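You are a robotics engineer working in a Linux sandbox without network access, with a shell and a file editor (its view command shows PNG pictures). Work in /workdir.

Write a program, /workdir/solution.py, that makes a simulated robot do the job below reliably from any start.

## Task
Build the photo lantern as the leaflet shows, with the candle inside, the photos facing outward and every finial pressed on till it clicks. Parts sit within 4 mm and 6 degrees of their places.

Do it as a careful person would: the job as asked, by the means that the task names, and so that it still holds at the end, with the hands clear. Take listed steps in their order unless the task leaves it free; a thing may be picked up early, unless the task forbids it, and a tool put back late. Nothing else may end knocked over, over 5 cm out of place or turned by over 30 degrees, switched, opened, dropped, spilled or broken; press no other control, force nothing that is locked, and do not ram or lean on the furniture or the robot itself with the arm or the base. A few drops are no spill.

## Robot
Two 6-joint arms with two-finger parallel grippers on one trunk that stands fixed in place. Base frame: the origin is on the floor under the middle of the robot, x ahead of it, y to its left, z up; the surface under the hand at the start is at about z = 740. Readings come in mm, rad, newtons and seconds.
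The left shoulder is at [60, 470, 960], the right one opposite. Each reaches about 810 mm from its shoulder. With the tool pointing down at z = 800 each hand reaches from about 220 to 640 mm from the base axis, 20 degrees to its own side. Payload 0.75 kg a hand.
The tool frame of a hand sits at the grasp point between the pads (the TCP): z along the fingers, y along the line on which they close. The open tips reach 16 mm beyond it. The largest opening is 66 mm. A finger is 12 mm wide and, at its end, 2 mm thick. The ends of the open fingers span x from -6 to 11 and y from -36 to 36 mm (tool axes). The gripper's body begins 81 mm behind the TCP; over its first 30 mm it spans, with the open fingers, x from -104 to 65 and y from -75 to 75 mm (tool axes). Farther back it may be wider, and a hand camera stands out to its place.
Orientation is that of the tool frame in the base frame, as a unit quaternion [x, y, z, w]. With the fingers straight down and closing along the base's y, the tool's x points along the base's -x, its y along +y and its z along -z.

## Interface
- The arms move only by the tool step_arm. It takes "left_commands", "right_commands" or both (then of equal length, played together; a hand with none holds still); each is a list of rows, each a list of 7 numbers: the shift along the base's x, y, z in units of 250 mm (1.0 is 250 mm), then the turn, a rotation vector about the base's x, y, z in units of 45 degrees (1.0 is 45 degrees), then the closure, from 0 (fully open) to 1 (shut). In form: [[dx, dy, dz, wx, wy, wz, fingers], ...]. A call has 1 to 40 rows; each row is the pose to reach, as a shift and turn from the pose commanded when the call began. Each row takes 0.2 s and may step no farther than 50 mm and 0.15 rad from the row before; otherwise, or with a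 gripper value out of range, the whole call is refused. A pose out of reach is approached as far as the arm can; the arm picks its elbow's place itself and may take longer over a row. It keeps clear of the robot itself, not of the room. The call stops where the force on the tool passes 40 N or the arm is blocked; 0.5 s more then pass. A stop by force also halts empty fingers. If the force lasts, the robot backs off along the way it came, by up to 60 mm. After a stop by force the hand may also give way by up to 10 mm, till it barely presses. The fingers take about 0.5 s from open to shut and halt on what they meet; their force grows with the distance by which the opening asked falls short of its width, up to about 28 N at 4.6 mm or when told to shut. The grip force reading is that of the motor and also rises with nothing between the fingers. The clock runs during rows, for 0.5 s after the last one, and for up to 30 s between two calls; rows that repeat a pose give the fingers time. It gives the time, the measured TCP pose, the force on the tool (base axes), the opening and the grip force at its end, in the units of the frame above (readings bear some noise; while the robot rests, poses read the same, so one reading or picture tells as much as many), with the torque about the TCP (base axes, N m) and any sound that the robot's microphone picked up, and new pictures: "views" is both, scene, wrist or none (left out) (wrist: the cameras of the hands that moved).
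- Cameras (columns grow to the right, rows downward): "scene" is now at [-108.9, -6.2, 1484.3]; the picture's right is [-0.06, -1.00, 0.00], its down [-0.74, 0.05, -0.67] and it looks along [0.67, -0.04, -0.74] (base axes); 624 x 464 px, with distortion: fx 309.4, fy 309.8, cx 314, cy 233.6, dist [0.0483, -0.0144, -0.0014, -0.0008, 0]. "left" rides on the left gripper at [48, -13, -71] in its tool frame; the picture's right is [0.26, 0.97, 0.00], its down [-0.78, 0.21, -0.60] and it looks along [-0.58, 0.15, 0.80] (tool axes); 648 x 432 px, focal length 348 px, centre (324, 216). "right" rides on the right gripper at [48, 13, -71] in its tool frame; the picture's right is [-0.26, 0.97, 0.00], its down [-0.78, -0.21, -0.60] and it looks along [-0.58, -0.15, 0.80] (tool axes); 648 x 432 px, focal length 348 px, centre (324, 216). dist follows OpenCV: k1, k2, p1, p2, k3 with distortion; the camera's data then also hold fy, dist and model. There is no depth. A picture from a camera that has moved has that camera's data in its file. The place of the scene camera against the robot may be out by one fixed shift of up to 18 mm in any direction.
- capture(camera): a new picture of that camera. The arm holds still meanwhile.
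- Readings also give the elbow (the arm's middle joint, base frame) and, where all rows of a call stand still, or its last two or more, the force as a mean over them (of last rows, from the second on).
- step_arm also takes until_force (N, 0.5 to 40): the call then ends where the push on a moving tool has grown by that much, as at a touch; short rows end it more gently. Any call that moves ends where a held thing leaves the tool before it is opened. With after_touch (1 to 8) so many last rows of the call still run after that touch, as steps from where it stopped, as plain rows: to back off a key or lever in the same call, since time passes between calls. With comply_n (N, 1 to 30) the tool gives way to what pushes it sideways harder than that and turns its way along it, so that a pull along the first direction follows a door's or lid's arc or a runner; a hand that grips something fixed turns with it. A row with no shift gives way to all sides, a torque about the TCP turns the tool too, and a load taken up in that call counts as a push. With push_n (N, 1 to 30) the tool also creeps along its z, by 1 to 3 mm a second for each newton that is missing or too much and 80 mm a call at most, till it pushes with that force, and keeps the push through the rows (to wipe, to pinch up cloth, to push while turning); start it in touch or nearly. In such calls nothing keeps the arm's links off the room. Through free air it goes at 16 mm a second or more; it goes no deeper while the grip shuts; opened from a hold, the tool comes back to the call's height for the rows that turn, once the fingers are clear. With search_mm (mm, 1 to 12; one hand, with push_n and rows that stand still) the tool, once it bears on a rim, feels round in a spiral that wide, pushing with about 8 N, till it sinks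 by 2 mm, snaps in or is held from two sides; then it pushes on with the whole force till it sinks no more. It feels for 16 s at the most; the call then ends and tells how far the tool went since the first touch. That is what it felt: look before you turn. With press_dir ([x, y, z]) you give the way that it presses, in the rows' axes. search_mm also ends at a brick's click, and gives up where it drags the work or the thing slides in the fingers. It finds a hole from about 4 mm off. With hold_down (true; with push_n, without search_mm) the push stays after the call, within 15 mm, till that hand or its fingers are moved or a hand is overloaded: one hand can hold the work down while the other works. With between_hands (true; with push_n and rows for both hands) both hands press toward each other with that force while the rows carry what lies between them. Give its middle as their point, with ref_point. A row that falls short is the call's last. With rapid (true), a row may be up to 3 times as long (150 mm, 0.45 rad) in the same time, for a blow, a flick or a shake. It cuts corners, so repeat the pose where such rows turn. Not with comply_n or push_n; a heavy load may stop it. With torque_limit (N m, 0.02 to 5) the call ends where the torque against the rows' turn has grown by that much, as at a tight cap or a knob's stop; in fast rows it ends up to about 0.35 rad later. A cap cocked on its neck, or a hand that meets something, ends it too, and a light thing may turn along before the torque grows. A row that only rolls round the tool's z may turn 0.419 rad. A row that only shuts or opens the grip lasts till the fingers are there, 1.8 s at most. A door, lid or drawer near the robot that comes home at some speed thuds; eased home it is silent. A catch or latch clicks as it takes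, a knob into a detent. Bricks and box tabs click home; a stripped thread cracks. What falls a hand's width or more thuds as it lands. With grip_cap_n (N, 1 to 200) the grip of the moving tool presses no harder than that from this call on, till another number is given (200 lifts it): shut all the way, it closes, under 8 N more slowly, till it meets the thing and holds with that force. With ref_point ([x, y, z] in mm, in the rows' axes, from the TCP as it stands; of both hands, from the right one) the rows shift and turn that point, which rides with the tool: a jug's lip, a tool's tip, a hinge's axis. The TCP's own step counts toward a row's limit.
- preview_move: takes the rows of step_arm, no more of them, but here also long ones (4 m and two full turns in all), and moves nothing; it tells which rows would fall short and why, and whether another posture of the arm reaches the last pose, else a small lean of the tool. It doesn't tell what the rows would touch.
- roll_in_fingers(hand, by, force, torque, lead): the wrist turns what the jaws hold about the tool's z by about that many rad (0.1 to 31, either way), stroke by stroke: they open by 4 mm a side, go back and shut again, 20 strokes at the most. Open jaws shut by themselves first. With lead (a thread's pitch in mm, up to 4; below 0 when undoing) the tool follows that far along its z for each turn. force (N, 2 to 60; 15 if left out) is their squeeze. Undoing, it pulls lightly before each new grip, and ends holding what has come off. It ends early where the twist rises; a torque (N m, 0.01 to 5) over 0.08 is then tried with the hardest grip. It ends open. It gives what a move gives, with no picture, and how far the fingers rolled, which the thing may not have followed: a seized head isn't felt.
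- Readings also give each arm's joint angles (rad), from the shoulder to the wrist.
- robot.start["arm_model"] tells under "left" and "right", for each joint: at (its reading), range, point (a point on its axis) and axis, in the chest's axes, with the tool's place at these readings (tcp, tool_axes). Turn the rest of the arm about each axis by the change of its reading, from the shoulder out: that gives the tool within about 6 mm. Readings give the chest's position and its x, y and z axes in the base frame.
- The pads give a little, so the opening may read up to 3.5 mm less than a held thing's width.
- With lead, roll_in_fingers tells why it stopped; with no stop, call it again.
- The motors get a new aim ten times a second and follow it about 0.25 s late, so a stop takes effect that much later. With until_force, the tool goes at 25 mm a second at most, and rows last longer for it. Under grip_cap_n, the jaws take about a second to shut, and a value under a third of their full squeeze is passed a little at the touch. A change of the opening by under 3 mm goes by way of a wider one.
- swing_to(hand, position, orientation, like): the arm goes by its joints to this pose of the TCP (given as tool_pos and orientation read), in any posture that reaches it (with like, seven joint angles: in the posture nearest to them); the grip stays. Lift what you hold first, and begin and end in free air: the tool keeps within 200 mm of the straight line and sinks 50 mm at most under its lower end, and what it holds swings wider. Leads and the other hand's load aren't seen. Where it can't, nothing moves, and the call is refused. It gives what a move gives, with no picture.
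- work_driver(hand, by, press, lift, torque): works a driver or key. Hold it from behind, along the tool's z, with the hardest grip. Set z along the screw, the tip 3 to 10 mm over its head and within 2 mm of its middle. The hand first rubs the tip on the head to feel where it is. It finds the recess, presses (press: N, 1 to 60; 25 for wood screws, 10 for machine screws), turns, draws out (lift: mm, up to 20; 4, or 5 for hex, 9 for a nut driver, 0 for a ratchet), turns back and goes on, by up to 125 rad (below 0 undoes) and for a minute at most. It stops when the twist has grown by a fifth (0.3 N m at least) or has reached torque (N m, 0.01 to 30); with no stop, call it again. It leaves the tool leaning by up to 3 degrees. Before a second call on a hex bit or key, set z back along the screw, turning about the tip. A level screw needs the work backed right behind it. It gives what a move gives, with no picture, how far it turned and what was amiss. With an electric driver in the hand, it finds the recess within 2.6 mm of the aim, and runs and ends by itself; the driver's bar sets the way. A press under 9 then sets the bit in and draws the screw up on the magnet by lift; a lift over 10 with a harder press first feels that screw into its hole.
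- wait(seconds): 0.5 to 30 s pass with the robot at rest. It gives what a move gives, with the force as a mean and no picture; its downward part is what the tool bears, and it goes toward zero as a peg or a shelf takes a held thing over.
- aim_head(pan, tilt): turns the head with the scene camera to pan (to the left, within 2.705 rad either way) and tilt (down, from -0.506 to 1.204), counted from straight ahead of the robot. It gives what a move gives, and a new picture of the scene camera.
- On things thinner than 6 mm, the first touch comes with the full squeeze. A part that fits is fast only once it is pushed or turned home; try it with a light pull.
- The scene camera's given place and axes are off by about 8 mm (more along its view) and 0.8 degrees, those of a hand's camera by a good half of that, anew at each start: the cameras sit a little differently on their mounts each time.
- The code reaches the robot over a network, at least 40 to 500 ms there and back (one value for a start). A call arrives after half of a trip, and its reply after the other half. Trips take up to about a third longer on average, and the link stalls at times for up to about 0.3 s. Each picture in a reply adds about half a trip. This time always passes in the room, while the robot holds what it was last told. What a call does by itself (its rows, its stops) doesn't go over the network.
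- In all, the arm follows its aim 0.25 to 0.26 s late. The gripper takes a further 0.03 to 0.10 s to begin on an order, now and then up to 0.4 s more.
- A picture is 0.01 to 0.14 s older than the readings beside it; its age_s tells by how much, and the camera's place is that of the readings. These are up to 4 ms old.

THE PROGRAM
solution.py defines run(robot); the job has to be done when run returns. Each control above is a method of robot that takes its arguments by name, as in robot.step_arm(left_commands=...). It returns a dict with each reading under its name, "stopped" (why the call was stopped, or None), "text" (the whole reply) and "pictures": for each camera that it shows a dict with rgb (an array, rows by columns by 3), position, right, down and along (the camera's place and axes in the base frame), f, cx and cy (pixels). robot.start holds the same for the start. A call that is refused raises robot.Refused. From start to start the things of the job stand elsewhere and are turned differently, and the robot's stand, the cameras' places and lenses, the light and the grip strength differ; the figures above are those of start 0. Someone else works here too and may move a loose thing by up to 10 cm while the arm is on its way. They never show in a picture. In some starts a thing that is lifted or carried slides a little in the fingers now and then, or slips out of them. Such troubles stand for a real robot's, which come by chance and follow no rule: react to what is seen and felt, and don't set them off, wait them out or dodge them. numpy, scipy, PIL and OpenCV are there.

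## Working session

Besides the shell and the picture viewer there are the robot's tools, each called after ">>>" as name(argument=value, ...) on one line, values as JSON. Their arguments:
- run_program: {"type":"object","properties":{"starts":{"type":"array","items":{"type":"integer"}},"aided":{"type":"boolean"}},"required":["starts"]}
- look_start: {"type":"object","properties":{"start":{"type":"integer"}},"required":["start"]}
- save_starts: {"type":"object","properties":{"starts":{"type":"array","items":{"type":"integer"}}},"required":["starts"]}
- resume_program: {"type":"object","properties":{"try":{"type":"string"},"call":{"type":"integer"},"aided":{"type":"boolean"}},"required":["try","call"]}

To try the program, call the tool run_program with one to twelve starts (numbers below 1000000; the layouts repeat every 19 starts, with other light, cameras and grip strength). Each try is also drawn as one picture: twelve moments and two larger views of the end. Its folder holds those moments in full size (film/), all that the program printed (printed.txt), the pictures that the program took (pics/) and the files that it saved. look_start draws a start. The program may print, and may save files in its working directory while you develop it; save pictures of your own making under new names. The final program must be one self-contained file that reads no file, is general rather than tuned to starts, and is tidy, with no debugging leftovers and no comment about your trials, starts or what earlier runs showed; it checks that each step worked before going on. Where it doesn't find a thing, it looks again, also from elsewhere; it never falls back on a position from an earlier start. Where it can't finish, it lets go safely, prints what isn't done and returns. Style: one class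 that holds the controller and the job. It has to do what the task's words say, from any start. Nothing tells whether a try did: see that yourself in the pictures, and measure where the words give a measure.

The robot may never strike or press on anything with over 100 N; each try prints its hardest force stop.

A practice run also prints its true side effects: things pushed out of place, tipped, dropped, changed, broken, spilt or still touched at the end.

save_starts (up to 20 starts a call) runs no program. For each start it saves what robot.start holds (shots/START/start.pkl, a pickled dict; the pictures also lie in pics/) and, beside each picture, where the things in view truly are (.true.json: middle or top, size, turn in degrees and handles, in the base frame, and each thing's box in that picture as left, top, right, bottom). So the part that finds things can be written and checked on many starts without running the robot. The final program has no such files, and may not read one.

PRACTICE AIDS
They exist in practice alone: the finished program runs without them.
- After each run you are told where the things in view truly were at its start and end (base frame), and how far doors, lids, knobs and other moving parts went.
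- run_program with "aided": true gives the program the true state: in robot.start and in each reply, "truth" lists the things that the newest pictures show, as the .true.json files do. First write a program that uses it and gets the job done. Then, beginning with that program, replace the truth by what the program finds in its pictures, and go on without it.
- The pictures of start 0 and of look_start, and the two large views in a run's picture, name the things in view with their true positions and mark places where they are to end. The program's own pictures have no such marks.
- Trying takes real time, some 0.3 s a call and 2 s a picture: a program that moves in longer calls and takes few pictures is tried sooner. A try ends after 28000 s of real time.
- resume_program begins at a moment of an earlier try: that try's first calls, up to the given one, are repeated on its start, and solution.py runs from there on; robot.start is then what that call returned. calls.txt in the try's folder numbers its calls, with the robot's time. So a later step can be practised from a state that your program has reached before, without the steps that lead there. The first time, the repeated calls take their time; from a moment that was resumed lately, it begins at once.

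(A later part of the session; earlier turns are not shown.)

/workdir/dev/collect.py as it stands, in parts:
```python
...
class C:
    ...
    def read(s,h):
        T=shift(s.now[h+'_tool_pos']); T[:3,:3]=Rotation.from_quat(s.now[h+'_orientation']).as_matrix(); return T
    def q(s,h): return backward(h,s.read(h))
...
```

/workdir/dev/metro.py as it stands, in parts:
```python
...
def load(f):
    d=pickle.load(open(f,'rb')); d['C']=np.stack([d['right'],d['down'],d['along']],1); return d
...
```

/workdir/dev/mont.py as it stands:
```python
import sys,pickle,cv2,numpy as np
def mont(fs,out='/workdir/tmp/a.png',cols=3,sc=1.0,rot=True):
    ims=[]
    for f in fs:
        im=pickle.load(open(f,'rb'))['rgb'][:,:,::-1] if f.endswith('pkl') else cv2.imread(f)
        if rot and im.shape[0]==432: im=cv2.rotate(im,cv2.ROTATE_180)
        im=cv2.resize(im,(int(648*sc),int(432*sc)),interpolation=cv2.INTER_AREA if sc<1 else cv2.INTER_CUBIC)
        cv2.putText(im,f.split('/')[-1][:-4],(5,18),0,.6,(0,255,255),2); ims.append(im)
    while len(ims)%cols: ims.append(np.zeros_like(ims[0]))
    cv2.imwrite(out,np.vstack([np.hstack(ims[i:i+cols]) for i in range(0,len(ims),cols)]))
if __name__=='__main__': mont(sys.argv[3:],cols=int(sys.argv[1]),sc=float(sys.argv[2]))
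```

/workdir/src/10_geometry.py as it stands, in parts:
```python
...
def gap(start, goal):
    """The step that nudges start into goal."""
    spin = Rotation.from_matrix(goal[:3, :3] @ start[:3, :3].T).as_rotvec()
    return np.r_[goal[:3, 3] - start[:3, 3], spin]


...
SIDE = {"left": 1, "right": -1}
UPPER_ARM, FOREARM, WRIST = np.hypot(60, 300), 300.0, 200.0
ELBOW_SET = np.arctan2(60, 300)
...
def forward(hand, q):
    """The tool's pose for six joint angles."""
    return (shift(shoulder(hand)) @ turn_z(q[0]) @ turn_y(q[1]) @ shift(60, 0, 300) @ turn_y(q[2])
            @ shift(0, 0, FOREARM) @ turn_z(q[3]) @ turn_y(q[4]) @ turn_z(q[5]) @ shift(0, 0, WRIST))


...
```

>>> run_program(starts=[19,20,21,22,24,27,28,31,32,33], aided=true)

```text
start 19: the program ran to its end; ended at 124 s after 51 calls; force stops 0; side effects: none; picture: runs/012_start19/film.png
truly, at the start (base frame, mm): lantern base middle [532.0, -58.0, 752.0], turned 34.0 degrees; lantern pillar middle [536.0, 367.0, 813.0], turned -91.0 degrees; lantern pillar middle [535.0, 323.0, 813.0], turned -91.0 degrees; lantern pillar middle [535.0, 279.0, 813.0], turned -91.0 degrees; lantern pillar middle [534.0, 235.0, 813.0], turned -91.0 degrees; lantern pillar middle [533.0, 191.0, 813.0], turned -91.0 degrees; lantern pillar middle [532.0, 147.0, 813.0], turned -91.0 degrees; battery candle middle [322.0, -192.0, 774.0], turned 43.0 degrees; lantern top middle [376.0, 290.0, 753.0], turned -101.0 degrees; blue photo slide middle [502.0, -346.0, 809.0], turned -99.0 degrees; orange photo slide middle [520.0, -257.0, 809.0], turned -99.0 degrees; green photo slide middle [562.0, -446.0, 809.0], turned -99.0 degrees; blue photo slide middle [594.0, -269.0, 809.0], turned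 -99.0 degrees; orange photo slide middle [488.0, -434.0, 809.0], turned -99.0 degrees; green photo slide middle [580.0, -358.0, 809.0], turned -99.0 degrees; gold finial middle [312.0, -328.0, 752.0], turned -51.0 degrees
truly, at the end (base frame, mm): lantern base middle [532.0, -58.0, 752.0], turned 34.0 degrees; lantern pillar middle [536.0, 367.0, 813.0], turned -91.0 degrees; lantern pillar middle [535.0, 323.0, 813.0], turned -91.0 degrees; lantern pillar middle [535.0, 279.0, 813.0], turned -91.0 degrees; lantern pillar middle [534.0, 235.0, 813.0], turned -91.0 degrees; lantern pillar middle [533.0, 191.0, 813.0], turned -91.0 degrees; lantern pillar middle [532.0, 147.0, 813.0], turned -91.0 degrees; battery candle middle [322.0, -192.0, 774.0], turned 43.0 degrees; lantern top middle [376.0, 290.0, 753.0], turned -101.0 degrees; blue photo slide middle [502.0, -346.0, 809.0], turned -99.0 degrees; orange photo slide middle [520.0, -257.0, 809.0], turned -99.0 degrees; green photo slide middle [562.0, -446.0, 809.0], turned -99.0 degrees; blue photo slide middle [594.0, -269.0, 809.0], turned -99.0 degrees; orange photo slide middle [488.0, -434.0, 809.0], turned -99.0 degrees; green photo slide middle [580.0, -358.0, 809.0], turned -99.0 degrees; gold finial middle [312.0, -328.0, 752.0], turned -51.0 degrees
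real 165.12188482284546 23

start 20: the program ran to its end; ended at 127 s after 51 calls; force stops 0; side effects: none; picture: runs/012_start20/film.png
truly, at the start (base frame, mm): lantern base middle [536.0, 90.0, 752.0], turned -16.0 degrees; lantern pillar middle [543.0, 487.0, 813.0], turned -69.0 degrees; lantern pillar middle [559.0, 446.0, 813.0], turned -69.0 degrees; lantern pillar middle [575.0, 405.0, 813.0], turned -69.0 degrees; lantern pillar middle [591.0, 364.0, 813.0], turned -69.0 degrees; lantern pillar middle [607.0, 323.0, 813.0], turned -69.0 degrees; lantern pillar middle [623.0, 282.0, 813.0], turned -69.0 degrees; battery candle middle [465.0, 274.0, 774.0], turned 50.0 degrees; lantern top middle [397.0, 496.0, 753.0], turned -84.0 degrees; blue photo slide middle [481.0, -208.0, 809.0], turned -93.0 degrees; orange photo slide middle [490.0, -118.0, 809.0], turned -93.0 degrees; green photo slide middle [551.0, -302.0, 809.0], turned -93.0 degrees; blue photo slide middle [565.0, -123.0, 809.0], turned -93.0 degrees; orange photo slide middle [476.0, -298.0, 809.0], turned -93.0 degrees; green photo slide middle [560.0, -212.0, 809.0], turned -93.0 degrees; gold finial middle [301.0, -199.0, 752.0], turned -55.0 degrees
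truly, at the end (base frame, mm): lantern base middle [536.0, 90.0, 752.0], turned -16.0 degrees; lantern pillar middle [543.0, 487.0, 813.0], turned -69.0 degrees; lantern pillar middle [559.0, 446.0, 813.0], turned -69.0 degrees; lantern pillar middle [575.0, 405.0, 813.0], turned -69.0 degrees; lantern pillar middle [591.0, 364.0, 813.0], turned -69.0 degrees; lantern pillar middle [607.0, 323.0, 813.0], turned -69.0 degrees; lantern pillar middle [623.0, 282.0, 813.0], turned -69.0 degrees; battery candle middle [465.0, 274.0, 774.0], turned 50.0 degrees; lantern top middle [397.0, 496.0, 753.0], turned -84.0 degrees; blue photo slide middle [481.0, -208.0, 809.0], turned -93.0 degrees; orange photo slide middle [490.0, -118.0, 809.0], turned -93.0 degrees; green photo slide middle [551.0, -302.0, 809.0], turned -93.0 degrees; blue photo slide middle [565.0, -123.0, 809.0], turned -93.0 degrees; orange photo slide middle [476.0, -298.0, 809.0], turned -93.0 degrees; green photo slide middle [560.0, -212.0, 809.0], turned -93.0 degrees; gold finial middle [301.0, -199.0, 752.0], turned -55.0 degrees
!! left ['left hand out of reach, approached as far as the arm can'] None [492.76  65.91 928.22]
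!! right ['right hand out of reach, approached as far as the arm can'] None [510.22  -8.3  926.27]
real 143.6847095489502 23

start 21: the program ran to its end; ended at 133 s after 51 calls; force stops 0; side effects: none; picture: runs/012_start21/film.png
truly, at the start (base frame, mm): lantern base middle [518.0, 11.0, 752.0], turned 0.0 degrees; lantern pillar middle [515.0, 426.0, 813.0], turned -97.0 degrees; lantern pillar middle [509.0, 382.0, 813.0], turned -97.0 degrees; lantern pillar middle [503.0, 339.0, 813.0], turned -97.0 degrees; lantern pillar middle [497.0, 295.0, 813.0], turned -97.0 degrees; lantern pillar middle [492.0, 251.0, 813.0], turned -97.0 degrees; lantern pillar middle [486.0, 208.0, 813.0], turned -97.0 degrees; battery candle middle [592.0, 309.0, 774.0], turned -75.0 degrees; lantern top middle [329.0, 273.0, 753.0], turned 0.0 degrees; blue photo slide middle [391.0, -237.0, 809.0], turned -88.0 degrees; orange photo slide middle [391.0, -147.0, 809.0], turned -88.0 degrees; green photo slide middle [469.0, -324.0, 809.0], turned -88.0 degrees; blue photo slide middle [466.0, -144.0, 809.0], turned -88.0 degrees; orange photo slide middle [394.0, -327.0, 809.0], turned -88.0 degrees; green photo slide middle [470.0, -234.0, 809.0], turned -88.0 degrees; gold finial middle [355.0, -68.0, 752.0], turned 177.0 degrees
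truly, at the end (base frame, mm): lantern base middle [518.0, 11.0, 752.0], turned 0.0 degrees; lantern pillar middle [515.0, 426.0, 813.0], turned -97.0 degrees; lantern pillar middle [509.0, 382.0, 813.0], turned -97.0 degrees; lantern pillar middle [503.0, 339.0, 813.0], turned -97.0 degrees; lantern pillar middle [497.0, 295.0, 813.0], turned -97.0 degrees; lantern pillar middle [492.0, 251.0, 813.0], turned -97.0 degrees; lantern pillar middle [486.0, 208.0, 813.0], turned -97.0 degrees; battery candle middle [592.0, 309.0, 774.0], turned -75.0 degrees; lantern top middle [329.0, 273.0, 753.0], turned 0.0 degrees; blue photo slide middle [391.0, -237.0, 809.0], turned -88.0 degrees; orange photo slide middle [391.0, -147.0, 809.0], turned -88.0 degrees; green photo slide middle [469.0, -324.0, 809.0], turned -88.0 degrees; blue photo slide middle [466.0, -144.0, 809.0], turned -88.0 degrees; orange photo slide middle [394.0, -327.0, 809.0], turned -88.0 degrees; green photo slide middle [470.0, -234.0, 809.0], turned -88.0 degrees; gold finial middle [355.0, -68.0, 752.0], turned 177.0 degrees
real 153.12761449813843 23

start 22: the program ran to its end; ended at 141 s after 51 calls; force stops 0; side effects: none; picture: runs/012_start22/film.png
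truly, at the start (base frame, mm): lantern base middle [442.0, -51.0, 752.0], turned -1.0 degrees; lantern pillar middle [567.0, 303.0, 813.0], turned -90.0 degrees; lantern pillar middle [567.0, 259.0, 813.0], turned -90.0 degrees; lantern pillar middle [567.0, 215.0, 813.0], turned -90.0 degrees; lantern pillar middle [567.0, 171.0, 813.0], turned -90.0 degrees; lantern pillar middle [567.0, 127.0, 813.0], turned -90.0 degrees; lantern pillar middle [567.0, 83.0, 813.0], turned -90.0 degrees; battery candle middle [368.0, 95.0, 774.0], turned -29.0 degrees; lantern top middle [362.0, 345.0, 753.0], turned 147.0 degrees; blue photo slide middle [391.0, -299.0, 809.0], turned -99.0 degrees; orange photo slide middle [410.0, -211.0, 809.0], turned -99.0 degrees; green photo slide middle [451.0, -400.0, 809.0], turned -99.0 degrees; blue photo slide middle [484.0, -223.0, 809.0], turned -99.0 degrees; orange photo slide middle [377.0, -388.0, 809.0], turned -99.0 degrees; green photo slide middle [469.0, -312.0, 809.0], turned -99.0 degrees; gold finial middle [512.0, 153.0, 752.0], turned 98.0 degrees
truly, at the end (base frame, mm): lantern base middle [442.0, -51.0, 752.0], turned -1.0 degrees; lantern pillar middle [567.0, 303.0, 813.0], turned -90.0 degrees; lantern pillar middle [567.0, 259.0, 813.0], turned -90.0 degrees; lantern pillar middle [567.0, 215.0, 813.0], turned -90.0 degrees; lantern pillar middle [567.0, 171.0, 813.0], turned -90.0 degrees; lantern pillar middle [567.0, 127.0, 813.0], turned -90.0 degrees; lantern pillar middle [567.0, 83.0, 813.0], turned -90.0 degrees; battery candle middle [368.0, 95.0, 774.0], turned -29.0 degrees; lantern top middle [362.0, 345.0, 753.0], turned 147.0 degrees; blue photo slide middle [391.0, -299.0, 809.0], turned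 -99.0 degrees; orange photo slide middle [410.0, -211.0, 809.0], turned -99.0 degrees; green photo slide middle [451.0, -400.0, 809.0], turned -99.0 degrees; blue photo slide middle [484.0, -223.0, 809.0], turned -99.0 degrees; orange photo slide middle [377.0, -388.0, 809.0], turned -99.0 degrees; green photo slide middle [469.0, -312.0, 809.0], turned -99.0 degrees; gold finial middle [512.0, 153.0, 752.0], turned 98.0 degrees
!! left ['left hand out of reach, approached as far as the arm can'] None [385.52 -51.43 925.96]
real 170.79308247566223 23

start 24: the program ran to its end; ended at 121 s after 51 calls; force stops 0; side effects: none; picture: runs/012_start24/film.png
truly, at the start (base frame, mm): lantern base middle [513.0, 171.0, 752.0], turned 177.0 degrees; lantern pillar middle [590.0, 537.0, 813.0], turned -89.0 degrees; lantern pillar middle [590.0, 493.0, 813.0], turned -89.0 degrees; lantern pillar middle [591.0, 449.0, 813.0], turned -89.0 degrees; lantern pillar middle [592.0, 405.0, 813.0], turned -89.0 degrees; lantern pillar middle [592.0, 361.0, 813.0], turned -89.0 degrees; lantern pillar middle [593.0, 317.0, 813.0], turned -89.0 degrees; battery candle middle [685.0, 292.0, 774.0], turned -97.0 degrees; lantern top middle [442.0, 547.0, 753.0], turned 100.0 degrees; blue photo slide middle [507.0, -137.0, 809.0], turned -97.0 degrees; orange photo slide middle [522.0, -48.0, 809.0], turned -97.0 degrees; green photo slide middle [570.0, -235.0, 809.0], turned -97.0 degrees; blue photo slide middle [596.0, -57.0, 809.0], turned -97.0 degrees; orange photo slide middle [495.0, -226.0, 809.0], turned -97.0 degrees; green photo slide middle [585.0, -147.0, 809.0], turned -97.0 degrees; gold finial middle [654.0, -218.0, 752.0],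 turned 29.0 degrees
truly, at the end (base frame, mm): lantern base middle [513.0, 171.0, 752.0], turned 177.0 degrees; lantern pillar middle [590.0, 537.0, 813.0], turned -89.0 degrees; lantern pillar middle [590.0, 493.0, 813.0], turned -89.0 degrees; lantern pillar middle [591.0, 449.0, 813.0], turned -89.0 degrees; lantern pillar middle [592.0, 405.0, 813.0], turned -89.0 degrees; lantern pillar middle [592.0, 361.0, 813.0], turned -89.0 degrees; lantern pillar middle [593.0, 317.0, 813.0], turned -89.0 degrees; battery candle middle [685.0, 292.0, 774.0], turned -97.0 degrees; lantern top middle [442.0, 547.0, 753.0], turned 100.0 degrees; blue photo slide middle [507.0, -137.0, 809.0], turned -97.0 degrees; orange photo slide middle [522.0, -48.0, 809.0], turned -97.0 degrees; green photo slide middle [570.0, -235.0, 809.0], turned -97.0 degrees; blue photo slide middle [596.0, -57.0, 809.0], turned -97.0 degrees; orange photo slide middle [495.0, -226.0, 809.0], turned -97.0 degrees; green photo slide middle [585.0, -147.0, 809.0], turned -97.0 degrees; gold finial middle [654.0, -218.0, 752.0], turned 29.0 degrees
!! right ['right hand out of reach, approached as far as the arm can'] None [484.62  33.26 947.66]
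real 150.79230546951294 23

start 27: the program ran to its end; ended at 142 s after 51 calls; force stops 0; side effects: none; picture: runs/012_start27/film.png
truly, at the start (base frame, mm): lantern base middle [375.0, 106.0, 752.0], turned 180.0 degrees; lantern pillar middle [586.0, 490.0, 813.0], turned -84.0 degrees; lantern pillar middle [591.0, 446.0, 813.0], turned -84.0 degrees; lantern pillar middle [595.0, 403.0, 813.0], turned -84.0 degrees; lantern pillar middle [599.0, 359.0, 813.0], turned -84.0 degrees; lantern pillar middle [603.0, 315.0, 813.0], turned -84.0 degrees; lantern pillar middle [608.0, 271.0, 813.0], turned -84.0 degrees; battery candle middle [542.0, 113.0, 774.0], turned 119.0 degrees; lantern top middle [392.0, 335.0, 753.0], turned -90.0 degrees; blue photo slide middle [510.0, -207.0, 809.0], turned -91.0 degrees; orange photo slide middle [516.0, -117.0, 809.0], turned -91.0 degrees; green photo slide middle [583.0, -298.0, 809.0], turned -91.0 degrees; blue photo slide middle [591.0, -118.0, 809.0], turned -91.0 degrees; orange photo slide middle [508.0, -296.0, 809.0], turned -91.0 degrees; green photo slide middle [589.0, -208.0, 809.0], turned -91.0 degrees; gold finial middle [338.0, -154.0, 752.0], turned 5.0 degrees
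truly, at the end (base frame, mm): lantern base middle [375.0, 106.0, 752.0], turned 180.0 degrees; lantern pillar middle [586.0, 490.0, 813.0], turned -84.0 degrees; lantern pillar middle [591.0, 446.0, 813.0], turned -84.0 degrees; lantern pillar middle [595.0, 403.0, 813.0], turned -84.0 degrees; lantern pillar middle [599.0, 359.0, 813.0], turned -84.0 degrees; lantern pillar middle [603.0, 315.0, 813.0], turned -84.0 degrees; lantern pillar middle [608.0, 271.0, 813.0], turned -84.0 degrees; battery candle middle [542.0, 113.0, 774.0], turned 119.0 degrees; lantern top middle [392.0, 335.0, 753.0], turned -90.0 degrees; blue photo slide middle [510.0, -207.0, 809.0], turned -91.0 degrees; orange photo slide middle [516.0, -117.0, 809.0], turned -91.0 degrees; green photo slide middle [583.0, -298.0, 809.0], turned -91.0 degrees; blue photo slide middle [591.0, -118.0, 809.0], turned -91.0 degrees; orange photo slide middle [508.0, -296.0, 809.0], turned -91.0 degrees; green photo slide middle [589.0, -208.0, 809.0], turned -91.0 degrees; gold finial middle [338.0, -154.0, 752.0], turned 5.0 degrees
real 170.92371201515198 23

start 28: the program ran to its end; ended at 132 s after 51 calls; force stops 0; side effects: none; picture: runs/012_start28/film.png
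truly, at the start (base frame, mm): lantern base middle [548.0, -6.0, 752.0], turned -28.0 degrees; lantern pillar middle [590.0, 378.0, 813.0], turned -83.0 degrees; lantern pillar middle [595.0, 335.0, 813.0], turned -83.0 degrees; lantern pillar middle [601.0, 291.0, 813.0], turned -83.0 degrees; lantern pillar middle [606.0, 247.0, 813.0], turned -83.0 degrees; lantern pillar middle [612.0, 204.0, 813.0], turned -83.0 degrees; lantern pillar middle [618.0, 160.0, 813.0], turned -83.0 degrees; battery candle middle [331.0, -42.0, 774.0], turned -155.0 degrees; lantern top middle [400.0, 401.0, 753.0], turned -170.0 degrees; blue photo slide middle [437.0, -295.0, 809.0], turned -90.0 degrees; orange photo slide middle [442.0, -205.0, 809.0], turned -90.0 degrees; green photo slide middle [512.0, -385.0, 809.0], turned -90.0 degrees; blue photo slide middle [517.0, -205.0, 809.0], turned -90.0 degrees; orange photo slide middle [437.0, -385.0, 809.0], turned -90.0 degrees; green photo slide middle [517.0, -295.0, 809.0], turned -90.0 degrees; gold finial middle [373.0, 88.0, 752.0], turned 145.0 degrees
truly, at the end (base frame, mm): lantern base middle [548.0, -6.0, 752.0], turned -28.0 degrees; lantern pillar middle [590.0, 378.0, 813.0], turned -83.0 degrees; lantern pillar middle [595.0, 335.0, 813.0], turned -83.0 degrees; lantern pillar middle [601.0, 291.0, 813.0], turned -83.0 degrees; lantern pillar middle [606.0, 247.0, 813.0], turned -83.0 degrees; lantern pillar middle [612.0, 204.0, 813.0], turned -83.0 degrees; lantern pillar middle [618.0, 160.0, 813.0], turned -83.0 degrees; battery candle middle [331.0, -42.0, 774.0], turned -155.0 degrees; lantern top middle [400.0, 401.0, 753.0], turned -170.0 degrees; blue photo slide middle [437.0, -295.0, 809.0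], turned -90.0 degrees; orange photo slide middle [442.0, -205.0, 809.0], turned -90.0 degrees; green photo slide middle [512.0, -385.0, 809.0], turned -90.0 degrees; blue photo slide middle [517.0, -205.0, 809.0], turned -90.0 degrees; orange photo slide middle [437.0, -385.0, 809.0], turned -90.0 degrees; green photo slide middle [517.0, -295.0, 809.0], turned -90.0 degrees; gold finial middle [373.0, 88.0, 752.0], turned 145.0 degrees
real 159.8815679550171 23

start 31: the program ran to its end; ended at 139 s after 51 calls; force stops 0; side effects: none; picture: runs/012_start31/film.png
truly, at the start (base frame, mm): lantern base middle [482.0, 13.0, 752.0], turned -90.0 degrees; lantern pillar middle [586.0, 371.0, 813.0], turned -84.0 degrees; lantern pillar middle [591.0, 328.0, 813.0], turned -84.0 degrees; lantern pillar middle [595.0, 284.0, 813.0], turned -84.0 degrees; lantern pillar middle [600.0, 240.0, 813.0], turned -84.0 degrees; lantern pillar middle [605.0, 197.0, 813.0], turned -84.0 degrees; lantern pillar middle [610.0, 153.0, 813.0], turned -84.0 degrees; battery candle middle [641.0, -30.0, 774.0], turned -25.0 degrees; lantern top middle [369.0, 397.0, 753.0], turned -145.0 degrees; blue photo slide middle [400.0, -279.0, 809.0], turned -92.0 degrees; orange photo slide middle [407.0, -189.0, 809.0], turned -92.0 degrees; green photo slide middle [472.0, -371.0, 809.0], turned -92.0 degrees; blue photo slide middle [482.0, -192.0, 809.0], turned -92.0 degrees; orange photo slide middle [397.0, -369.0, 809.0], turned -92.0 degrees; green photo slide middle [479.0, -282.0, 809.0], turned -92.0 degrees; gold finial middle [432.0, 151.0, 752.0], turned 159.0 degrees
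truly, at the end (base frame, mm): lantern base middle [482.0, 13.0, 752.0], turned -90.0 degrees; lantern pillar middle [586.0, 371.0, 813.0], turned -84.0 degrees; lantern pillar middle [591.0, 328.0, 813.0], turned -84.0 degrees; lantern pillar middle [595.0, 284.0, 813.0], turned -84.0 degrees; lantern pillar middle [600.0, 240.0, 813.0], turned -84.0 degrees; lantern pillar middle [605.0, 197.0, 813.0], turned -84.0 degrees; lantern pillar middle [610.0, 153.0, 813.0], turned -84.0 degrees; battery candle middle [641.0, -30.0, 774.0], turned -25.0 degrees; lantern top middle [369.0, 397.0, 753.0], turned -145.0 degrees; blue photo slide middle [400.0, -279.0, 809.0], turned -92.0 degrees; orange photo slide middle [407.0, -189.0, 809.0], turned -92.0 degrees; green photo slide middle [472.0, -371.0, 809.0], turned -92.0 degrees; blue photo slide middle [482.0, -192.0, 809.0], turned -92.0 degrees; orange photo slide middle [397.0, -369.0, 809.0], turned -92.0 degrees; green photo slide middle [479.0, -282.0, 809.0], turned -92.0 degrees; gold finial middle [432.0, 151.0, 752.0], turned 159.0 degrees
real 153.2755787372589 23

start 32: the program ran to its end; ended at 134 s after 51 calls; force stops 0; side effects: none; picture: runs/012_start32/film.png
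truly, at the start (base frame, mm): lantern base middle [446.0, 71.0, 752.0], turned -2.0 degrees; lantern pillar middle [643.0, 397.0, 813.0], turned -98.0 degrees; lantern pillar middle [637.0, 354.0, 813.0], turned -98.0 degrees; lantern pillar middle [631.0, 310.0, 813.0], turned -98.0 degrees; lantern pillar middle [625.0, 266.0, 813.0], turned -98.0 degrees; lantern pillar middle [619.0, 223.0, 813.0], turned -98.0 degrees; lantern pillar middle [613.0, 179.0, 813.0], turned -98.0 degrees; battery candle middle [615.0, -1.0, 774.0], turned 54.0 degrees; lantern top middle [366.0, 470.0, 753.0], turned -19.0 degrees; blue photo slide middle [438.0, -195.0, 809.0], turned -90.0 degrees; orange photo slide middle [442.0, -105.0, 809.0], turned -90.0 degrees; green photo slide middle [513.0, -285.0, 809.0], turned -90.0 degrees; blue photo slide middle [517.0, -105.0, 809.0], turned -90.0 degrees; orange photo slide middle [438.0, -285.0, 809.0], turned -90.0 degrees; green photo slide middle [517.0, -195.0, 809.0], turned -90.0 degrees; gold finial middle [403.0, -396.0, 752.0], turned 1.0 degrees
truly, at the end (base frame, mm): lantern base middle [446.0, 71.0, 752.0], turned -2.0 degrees; lantern pillar middle [643.0, 397.0, 813.0], turned -98.0 degrees; lantern pillar middle [637.0, 354.0, 813.0], turned -98.0 degrees; lantern pillar middle [631.0, 310.0, 813.0], turned -98.0 degrees; lantern pillar middle [625.0, 266.0, 813.0], turned -98.0 degrees; lantern pillar middle [619.0, 223.0, 813.0], turned -98.0 degrees; lantern pillar middle [613.0, 179.0, 813.0], turned -98.0 degrees; battery candle middle [615.0, -1.0, 774.0], turned 54.0 degrees; lantern top middle [366.0, 470.0, 753.0], turned -19.0 degrees; blue photo slide middle [438.0, -195.0, 809.0], turned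 -90.0 degrees; orange photo slide middle [442.0, -105.0, 809.0], turned -90.0 degrees; green photo slide middle [513.0, -285.0, 809.0], turned -90.0 degrees; blue photo slide middle [517.0, -105.0, 809.0], turned -90.0 degrees; orange photo slide middle [438.0, -285.0, 809.0], turned -90.0 degrees; green photo slide middle [517.0, -195.0, 809.0], turned -90.0 degrees; gold finial middle [403.0, -396.0, 752.0], turned 1.0 degrees
!! right ['right hand out of reach, approached as far as the arm can'] None [445.18   4.63 922.18]
real 153.1561267375946 23

start 33: the program ran to its end; ended at 141 s after 51 calls; force stops 0; side effects: none; picture: runs/012_start33/film.png
truly, at the start (base frame, mm): lantern base middle [497.0, 148.0, 752.0], turned 153.0 degrees; lantern pillar middle [589.0, 527.0, 813.0], turned -92.0 degrees; lantern pillar middle [588.0, 483.0, 813.0], turned -92.0 degrees; lantern pillar middle [586.0, 439.0, 813.0], turned -92.0 degrees; lantern pillar middle [585.0, 395.0, 813.0], turned -92.0 degrees; lantern pillar middle [583.0, 351.0, 813.0], turned -92.0 degrees; lantern pillar middle [582.0, 307.0, 813.0], turned -92.0 degrees; battery candle middle [299.0, 100.0, 774.0], turned 150.0 degrees; lantern top middle [360.0, 431.0, 753.0], turned -14.0 degrees; blue photo slide middle [387.0, -145.0, 809.0], turned -90.0 degrees; orange photo slide middle [392.0, -55.0, 809.0], turned -90.0 degrees; green photo slide middle [462.0, -235.0, 809.0], turned -90.0 degrees; blue photo slide middle [467.0, -55.0, 809.0], turned -90.0 degrees; orange photo slide middle [387.0, -235.0, 809.0], turned -90.0 degrees; green photo slide middle [467.0, -145.0, 809.0], turned -90.0 degrees; gold finial middle [504.0, -308.0, 752.0],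 turned -9.0 degrees
truly, at the end (base frame, mm): lantern base middle [497.0, 148.0, 752.0], turned 153.0 degrees; lantern pillar middle [589.0, 527.0, 813.0], turned -92.0 degrees; lantern pillar middle [588.0, 483.0, 813.0], turned -92.0 degrees; lantern pillar middle [586.0, 439.0, 813.0], turned -92.0 degrees; lantern pillar middle [585.0, 395.0, 813.0], turned -92.0 degrees; lantern pillar middle [583.0, 351.0, 813.0], turned -92.0 degrees; lantern pillar middle [582.0, 307.0, 813.0], turned -92.0 degrees; battery candle middle [299.0, 100.0, 774.0], turned 150.0 degrees; lantern top middle [360.0, 431.0, 753.0], turned -14.0 degrees; blue photo slide middle [387.0, -145.0, 809.0], turned -90.0 degrees; orange photo slide middle [392.0, -55.0, 809.0], turned -90.0 degrees; green photo slide middle [462.0, -235.0, 809.0], turned -90.0 degrees; blue photo slide middle [467.0, -55.0, 809.0], turned -90.0 degrees; orange photo slide middle [387.0, -235.0, 809.0], turned -90.0 degrees; green photo slide middle [467.0, -145.0, 809.0], turned -90.0 degrees; gold finial middle [504.0, -308.0, 752.0], turned -9.0 degrees
real 165.1287136077881 23
```

```bash
cd /workdir
cat > tmp/sag.py <<'E'
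import pickle,glob
exec(open('/workdir/src/10_geometry.py').read())
np.set_printoptions(linewidth=220,suppress=True,precision=2)
def feats(h,q):
    xe=UPPER_ARM*np.sin(q[1]+ELBOW_SET); xw=FOREARM*np.sin(q[1]+q[2]); T=forward('left',np.r_[0,q[1:]]); xt=200*T[0,2]
    return np.array([xe,xw,xt,200*T[1,2]])/300
X=[[] for _ in range(6)];Y=[[] for _ in range(6)];ID=[[] for _ in range(6)]
for n,f in enumerate(sorted(glob.glob('/workdir/runs/012_*/log.pkl'))):
    L=pickle.load(open(f,'rb'))
    for h in SIDE:
        M=[e for e in L if e['h']==h]
        for a,b in zip(M,M[1:]):
            if b['bad']: print('bad',b['q0'],b['want'],b['q'])
            if a['bad'] or b['bad']: continue
            du=(b['cmd']-b['q'])-(a['cmd']-a['q']); da=a['q']-a['q0']; db=b['q']-b['q0']
            for j in range(6):
                if min(abs(da[j]),abs(db[j]))>.04:
                    fa,fb=feats(h,a['q']),feats(h,b['q']); sa,sb=np.sign(da[j]),np.sign(db[j])
                    X[j].append(np.r_[sb-sa,fb-fa,sb*fb[:2]-sa*fa[:2]]); Y[j].append(du[j]*1e3); ID[j].append(n*2+(h=='left'))
            if any(e['bad'] for e in M[:M.index(b) if False else 0]): break
for j in range(6):
    x=np.array(X[j]);y=np.array(Y[j]);i=np.array(ID[j])
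    r=least_squares(lambda c:x@c-y,np.zeros(x.shape[1]),loss='soft_l1',f_scale=3); res=x@r.x-y
    print(j,len(y),r.x,'mad',1.48*np.median(np.abs(res)).round(2),'sd y',y.std().round(1))
E
python tmp/sag.py; python dev/mont.py 4 0.68 runs/012_start28/{01,03,04,07,08,10,11,12,13,16,18,19,20,21,22}_*.pkl runs/012_start28/00*.pkl
```

```text
bad [-0.59  0.79  0.78 -0.03  1.49  1.3 ] [-0.75  0.94  0.51  0.01  1.61 -1.3 ] [-0.76  1.11  0.2   0.02  1.81 -1.25]
bad [ 0.97  0.92  0.63 -0.06  1.19  1.34] [ 0.79  0.94  0.54  0.03  1.31 -1.3 ] [ 0.82  1.09  0.25  0.06  1.49 -0.57]
bad [-0.85  0.81  0.77 -0.04  1.39  1.32] [-1.02  0.99  0.41  0.01  1.56 -1.3 ] [-0.98  1.11  0.2   0.04  1.71 -0.45]
bad [ 1.07  1.05  0.38 -0.09  1.2   1.36] [ 0.86  0.93  0.51  0.04  1.27 -1.32] [ 0.95  1.08  0.25  0.03  1.37 -0.02]
bad [ 1.05  0.89  0.65 -0.05  1.35  1.32] [ 0.89  0.95  0.52  0.01  1.5  -1.29] [ 0.89  1.09  0.26  0.02  1.67 -1.19]
0 232 [-26.86   0.7  -25.11  -4.28  17.99   5.51  29.  ] mad 5.5056 sd y 9.8
1 186 [-172.99  -37.35  118.47  -14.3   -43.16  -25.59  208.86] mad 14.592799999999999 sd y 34.9
2 205 [ -95.24  -14.23 -132.17    4.99   85.43  -22.77  114.22] mad 17.8784 sd y 64.9
3 78 [  11.82  -20.09  138.22  117.34 -118.95    0.52    3.04] mad 11.4256 sd y 23.2
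4 179 [ 35.88  23.06   1.97  15.75 -93.9  -15.73 -26.28] mad 24.1832 sd y 43.8
5 135 [ -9.29   2.2   -2.87  -6.2  -33.53  10.79  -1.15] mad 7.8144 sd y 15.6
```

View /workdir/tmp/a.png

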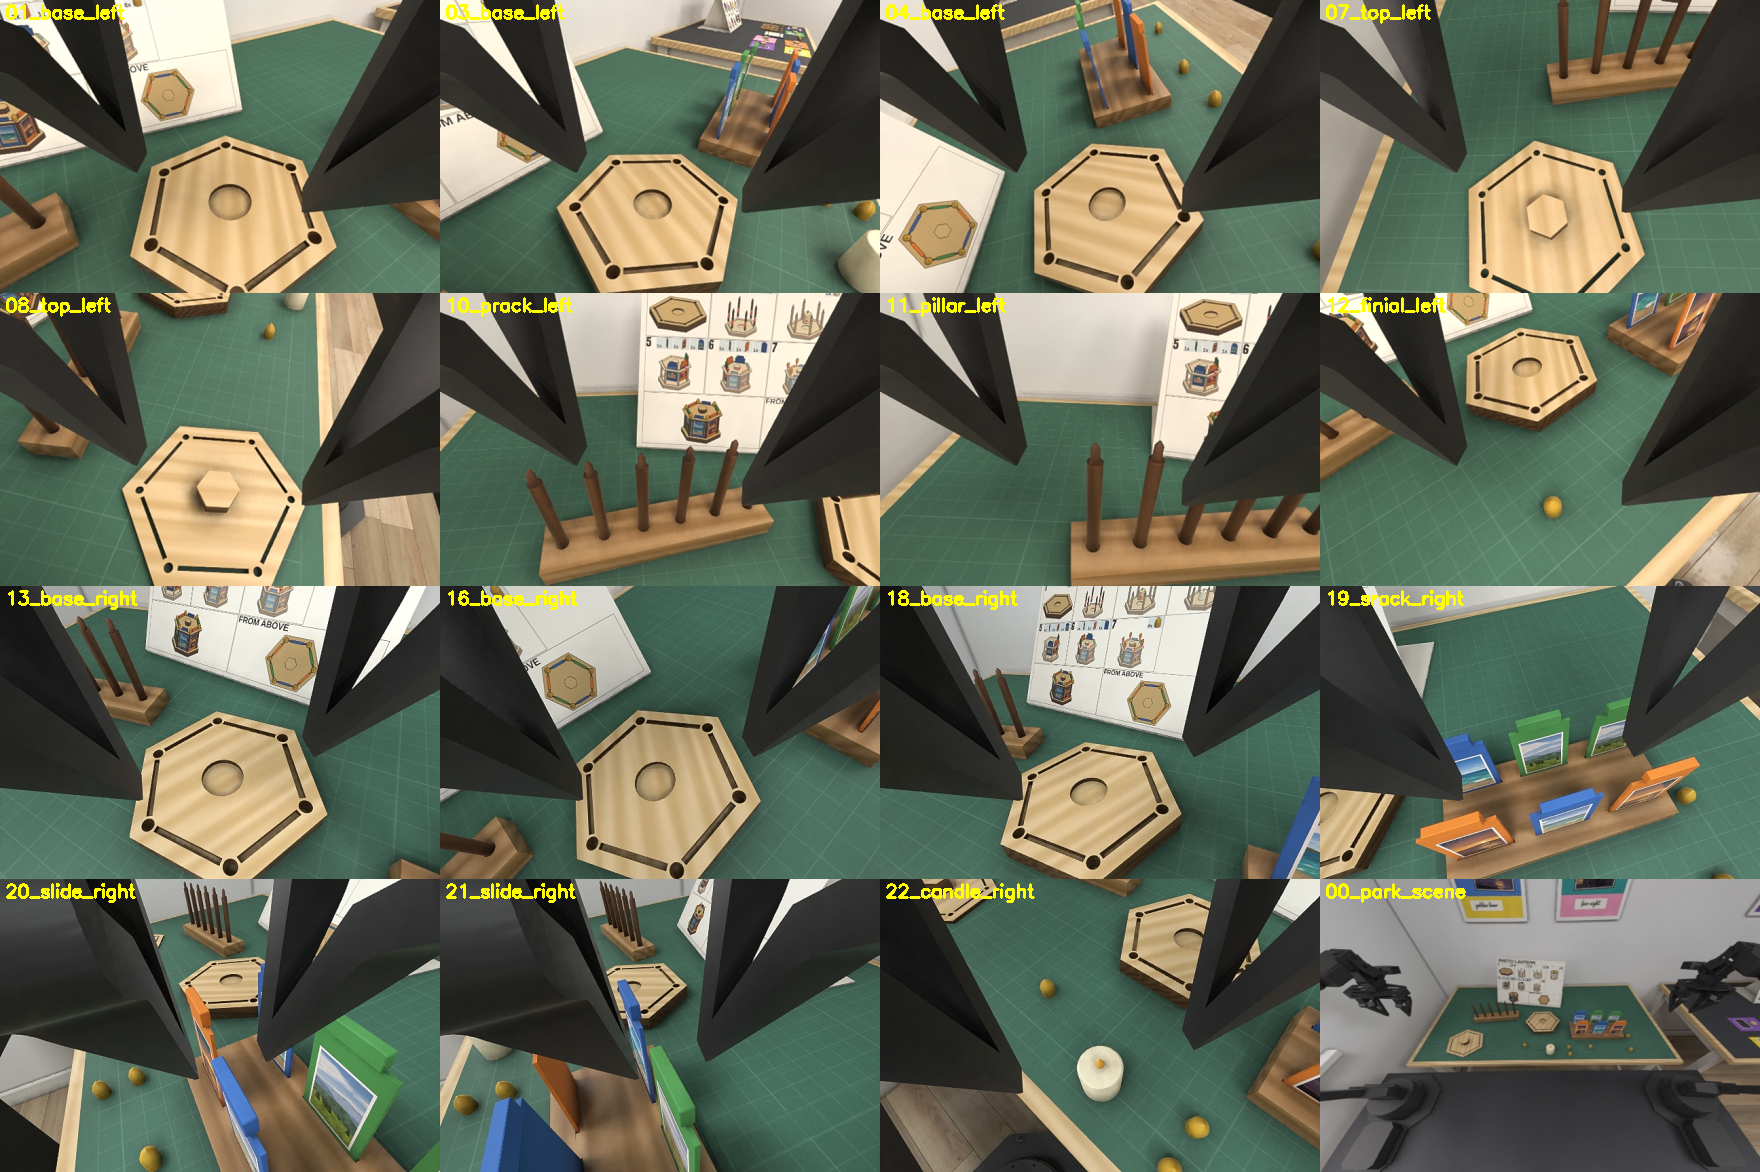

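```bash
cd /workdir && cat > tmp/sag.py <<'E'
import pickle,glob
exec(open('/workdir/src/10_geometry.py').read())
np.set_printoptions(linewidth=220,suppress=True,precision=2)
def feats(q):
    xe=UPPER_ARM*np.sin(q[1]+ELBOW_SET); xw=FOREARM*np.sin(q[1]+q[2]); T=forward('left',np.r_[0,q[1:]]); xt=200*T[0,2]
    return np.array([1,xe/300,xw/300,xt/200,T[1,2]])
def jac(h,q):
    T=forward(h,q); return np.stack([gap(T,forward(h,q+1e-6*e))/1e-6 for e in np.eye(6)],1)
rows=[];ys=[];n=0;tags=[]
for f in sorted(glob.glob('/workdir/runs/012_*/log.pkl')):
    L=pickle.load(open(f,'rb'))
    for h in SIDE:
        for e in [e for e in L if e['h']==h]:
            if e['bad']: break
            d=e['q']-e['q0']
            if np.abs(d).max()<.05: continue
            q=e['q']; J=jac(h,q); T=forward(h,q); y=gap(T,forward(h,e['cmd']))
            # y = J u - [dp0, R E0]
            s=np.clip(d/.02,-1,1); F=feats(q); A=np.zeros((6,30+120))
            for j in range(6):
                A[:,j]=J[:,j]*s[j]*1e-3
            k=6
            for j,ids in ((1,(0,1,2,3)),(2,(0,2,3)),(3,(4,)),(4,(0,3))):
                for i in ids: A[:,k]=J[:,j]*F[i]*1e-3; k+=1
            A[:,k]=J[:,1]*s[1]*(F[1]+F[2]-1.5)*1e-3
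            A[:3,30+6*n:33+6*n]=-np.eye(3); A[3:,33+6*n:36+6*n]=-T[:3,:3]*1e-3
            w=np.array([1,1,1,200,200,200.]); rows.append(A*w[:,None]); ys.append(y*w); tags.append(n)
        n+=1
A=np.vstack(rows);y=np.concatenate(ys)
A2=np.vstack([A,np.eye(150)*.02]);y2=np.r_[y,np.zeros(150)]
x=np.linalg.lstsq(A2,y2,rcond=None)[0]; r=(y-A@x).reshape(-1,6)
print('play',x[:6],'sh',x[6:10],'el',x[10:13],'fr',x[13],'wp',x[14:16],x[16]); print(r.std(0)); print(x[30:].reshape(-1,6)[:8])
tags=np.array(tags)
for n in (0,1,2): print(r[tags==n])
E
python tmp/sag.py
```

```text
play [ 5.01 10.69  6.11  0.64  0.29  5.24] sh [-27.75 -16.01  16.14  -4.04] el [ 16.86 -30.63   2.09] fr 6.136645095987426 wp [  4.71 -12.26] 8.77306066035282
[0.85 0.63 1.6  0.57 0.62 0.65]
[[  0.5   -0.92  13.42  23.77 -15.33  -0.85]
 [  1.13   0.27   9.51  -8.85 -20.5   -0.24]
 [  1.77  -0.78   8.7   11.53 -16.41  -1.16]
 [  0.41  -0.03  10.63 -18.16  -8.83   0.84]
 [  0.88  -0.33   9.32  16.89 -14.69  -1.7 ]
 [  0.22   0.63  10.01 -17.58 -13.79  -0.16]
 [  1.49   0.32   6.22 -10.35 -11.75  -0.72]
 [  1.03   0.79   9.85 -14.65 -20.07   2.16]]
[[ 0.31  0.38 -0.62 -0.83 -1.    0.79]
 [-0.06 -0.46 -0.21 -0.33  0.16 -1.13]
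 [ 0.03  0.12 -0.77  0.47 -0.06 -0.5 ]
 [ 0.91  0.7  -0.49 -0.67 -0.01 -0.52]
 [-0.01 -1.17  0.82  0.55 -0.58 -0.82]
 [-1.83  0.34 -1.49  0.51  1.06 -0.05]
 [ 0.3   0.47 -0.22  0.01 -0.06 -1.22]
 [ 0.62 -0.24 -1.42  0.21 -0.04  1.09]
 [ 1.67 -0.56  0.4  -0.17 -1.24 -0.06]
 [-0.6  -1.32 -0.66  0.02  0.25  0.34]
 [-3.26  1.39  3.11 -1.03 -1.08  0.29]
 [ 1.14 -0.46  0.88  0.38 -0.53 -0.28]
 [ 0.55  1.16  0.37 -0.45 -0.45  1.07]
 [ 0.22 -0.38  0.29  0.4   0.66  1.12]]
[[-0.55  0.92 -0.14 -0.32 -0.37  0.27]
 [ 0.38 -0.13  0.31  0.28  0.46  0.46]
 [-0.65  0.42 -0.1   0.76 -0.28 -0.6 ]
 [ 0.76  0.56  0.23 -0.44 -0.06 -0.16]
 [-0.31  0.05 -0.33 -0.34  0.68  0.05]
 [-0.78 -0.49  0.22 -0.5  -0.    0.92]
 [-0.76 -0.46 -0.12  0.53  0.32  0.22]
 [-0.2   0.69 -0.97 -0.14  0.26  0.09]
 [-0.15 -0.35 -0.71 -0.07  0.2   0.16]
 [ 1.02  0.25  0.22  0.25 -0.14 -0.53]
 [ 0.62 -0.47 -0.07 -0.36  0.45 -0.75]
 [ 0.48 -0.38 -0.12  0.26  0.4   0.47]
 [ 0.16 -0.61  1.58 -0.13 -0.58 -0.6 ]]
[[ 0.25 -0.1   0.56 -0.08  0.05  0.86]
 [-1.18 -0.7  -0.46  0.87  0.76 -1.17]
 [-0.15 -0.2  -0.37  0.14 -0.81  0.35]
 [ 0.8   0.73  0.34 -0.78  0.78  0.49]
 [ 0.28  0.27 -0.08  0.11 -0.4  -0.72]]
```

```bash
cd /workdir && cat >> tmp/sag.py <<'E'
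print('---')
for name,drop in (('noconst',[6,10,14]),('noconst,nofric',[6,10,14,16]),('wristconst',[6,10]),('nofric',[16])):
    keep=[i for i in range(150) if i not in drop]; x=np.zeros(150)
    x[keep]=np.linalg.lstsq(A2[:,keep],y2,rcond=None)[0]; r=(y-A@x).reshape(-1,6)
    print(name,'play',x[:6],'sh',x[6:10],'el',x[10:13],'fr',x[13],'wp',x[14:16],x[16],r.std(0),'init',x[30:].reshape(-1,6)[::2].mean(0),x[30:].reshape(-1,6)[1::2].mean(0))
E
python tmp/sag.py | sed -n '/---/,$p'
```

```text
---
noconst play [ 4.96 10.69  6.2   0.64  0.44  5.61] sh [  0.   -15.53 -12.15  -3.73] el [ 0.   -9.18  0.23] fr 7.261729927804449 wp [ 0.   -9.99] 9.233615777209426 [0.86 0.63 1.61 0.57 0.62 0.66] init [  1.12  -0.48   7.52  11.89 -15.55  -0.68] [  0.76   0.5    8.68 -11.   -16.18   0.53]
noconst,nofric play [ 5.04 11.78  5.77  0.63  0.97  5.79] sh [  0.   -20.    -8.23  -3.16] el [ 0.   -9.49  4.2 ] fr 10.413050988019029 wp [  0.   -11.86] 0.0 [0.88 0.63 1.93 0.62 0.8  0.67] init [  1.08  -0.5    7.45  11.55 -16.28  -0.67] [  0.73   0.5    9.05 -11.16 -17.35   0.61]
wristconst play [ 4.97 10.67  6.18  0.64  0.36  5.52] sh [  0.   -15.45 -12.27  -4.2 ] el [  0.   -10.1    1.02] fr 6.853834868281603 wp [  1.12 -11.05] 9.33047527533015 [0.86 0.62 1.61 0.58 0.62 0.66] init [  1.13  -0.49   7.8   11.88 -15.48  -0.67] [  0.75   0.49   8.96 -11.03 -16.11   0.51]
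nofric play [ 5.09 11.77  5.81  0.63  0.72  5.34] sh [-60.67 -21.11  53.81  -1.62] el [ 26.22 -40.79   4.51] fr 9.013700888132028 wp [  4.98 -12.5 ] 0.0 [0.86 0.63 1.86 0.62 0.73 0.64] init [  1.05  -0.5    9.3   11.69 -16.54  -0.66] [  0.72   0.47  10.56 -10.99 -17.27   0.47]
```

```bash
cd /workdir
cat > tmp/col.py <<'E'
import pickle,glob,cv2,numpy as np
tiles=[]
for d in sorted(glob.glob('/workdir/runs/012_*')):
    row=[]
    for pat in ('00_*','*prack*','*srack*','*candle*','*finial*'):
        f=glob.glob(d+'/'+pat+'.pkl')[0]; im=pickle.load(open(f,'rb'))['rgb'].astype(np.float32)
        if pat=='00_*': im=im[170:300,170:460]
        L=np.log(cv2.GaussianBlur(im,(0,0),.7)+2); a=L[...,0]-L[...,1]; b=L[...,2]-L[...,1]
        m=(a<-.2)&(b<.1)&(b>-.4)&(im[...,1]>30); mat=np.median(im[m],0)
        print(d[-2:],pat[:7],mat,'%.2f %.2f'%(np.log(mat[0]/mat[1]),np.log(mat[2]/mat[1])),end=' | ')
    print()
E
python tmp/col.py
```

```text
19 00_* [52. 77. 62.] -0.39 -0.22 | 19 *prack* [57. 83. 66.] -0.38 -0.23 | 19 *srack* [67. 98. 79.] -0.38 -0.22 | 19 *candle [ 71. 104.  85.] -0.38 -0.20 | 19 *finial [ 68. 100.  81.] -0.39 -0.21 | 
20 00_* [52. 81. 68.] -0.44 -0.17 | 20 *prack* [50. 74. 60.] -0.39 -0.21 | 20 *srack* [67. 92. 71.] -0.32 -0.26 | 20 *candle [65. 94. 77.] -0.37 -0.20 | 20 *finial [73. 99. 77.] -0.30 -0.25 | 
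21 00_* [49. 77. 64.] -0.45 -0.18 | 21 *prack* [56. 85. 70.] -0.42 -0.19 | 21 *srack* [ 77. 113.  92.] -0.38 -0.21 | 21 *candle [50. 75. 62.] -0.41 -0.19 | 21 *finial [ 71. 102.  83.] -0.36 -0.21 | 
22 00_* [44. 65. 53.] -0.39 -0.20 | 22 *prack* [68. 99. 82.] -0.38 -0.19 | 22 *srack* [64. 94. 74.] -0.38 -0.24 | 22 *candle [ 69. 102.  84.] -0.39 -0.19 | 22 *finial [ 80. 113.  94.] -0.35 -0.18 | 
24 00_* [63. 89. 72.] -0.35 -0.21 | 24 *prack* [59. 87. 71.] -0.39 -0.20 | 24 *srack* [54. 81. 69.] -0.41 -0.16 | 24 *candle [64. 94. 77.] -0.38 -0.20 | 24 *finial [60. 90. 76.] -0.41 -0.17 | 
27 00_* [46. 68. 54.] -0.39 -0.23 | 27 *prack* [63. 92. 74.] -0.38 -0.22 | 27 *srack* [ 67. 102.  84.] -0.42 -0.19 | 27 *candle [62. 89. 72.] -0.36 -0.21 | 27 *finial [57. 88. 72.] -0.43 -0.20 | 
28 00_* [53. 81. 68.] -0.42 -0.17 | 28 *prack* [68. 98. 78.] -0.37 -0.23 | 28 *srack* [ 71. 108.  92.] -0.42 -0.16 | 28 *candle [ 67. 102.  86.] -0.42 -0.17 | 28 *finial [ 83. 119.  96.] -0.36 -0.21 | 
31 00_* [54. 83. 68.] -0.43 -0.20 | 31 *prack* [61. 92. 77.] -0.41 -0.18 | 31 *srack* [ 69. 103.  86.] -0.40 -0.18 | 31 *candle [65. 97. 80.] -0.40 -0.19 | 31 *finial [ 68. 101.  85.] -0.40 -0.17 | 
32 00_* [63. 93. 75.] -0.39 -0.22 | 32 *prack* [ 67. 102.  86.] -0.42 -0.17 | 32 *srack* [ 71. 110.  94.] -0.44 -0.16 | 32 *candle [62. 96. 82.] -0.44 -0.16 | 32 *finial [ 76. 115.  99.] -0.41 -0.15 | 
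33 00_* [54. 82. 69.] -0.42 -0.17 | 33 *prack* [60. 93. 79.] -0.44 -0.16 | 33 *srack* [ 71. 103.  88.] -0.37 -0.16 | 33 *candle [ 70. 107.  91.] -0.42 -0.16 | 33 *finial [ 75. 109.  93.] -0.37 -0.16 | 
```

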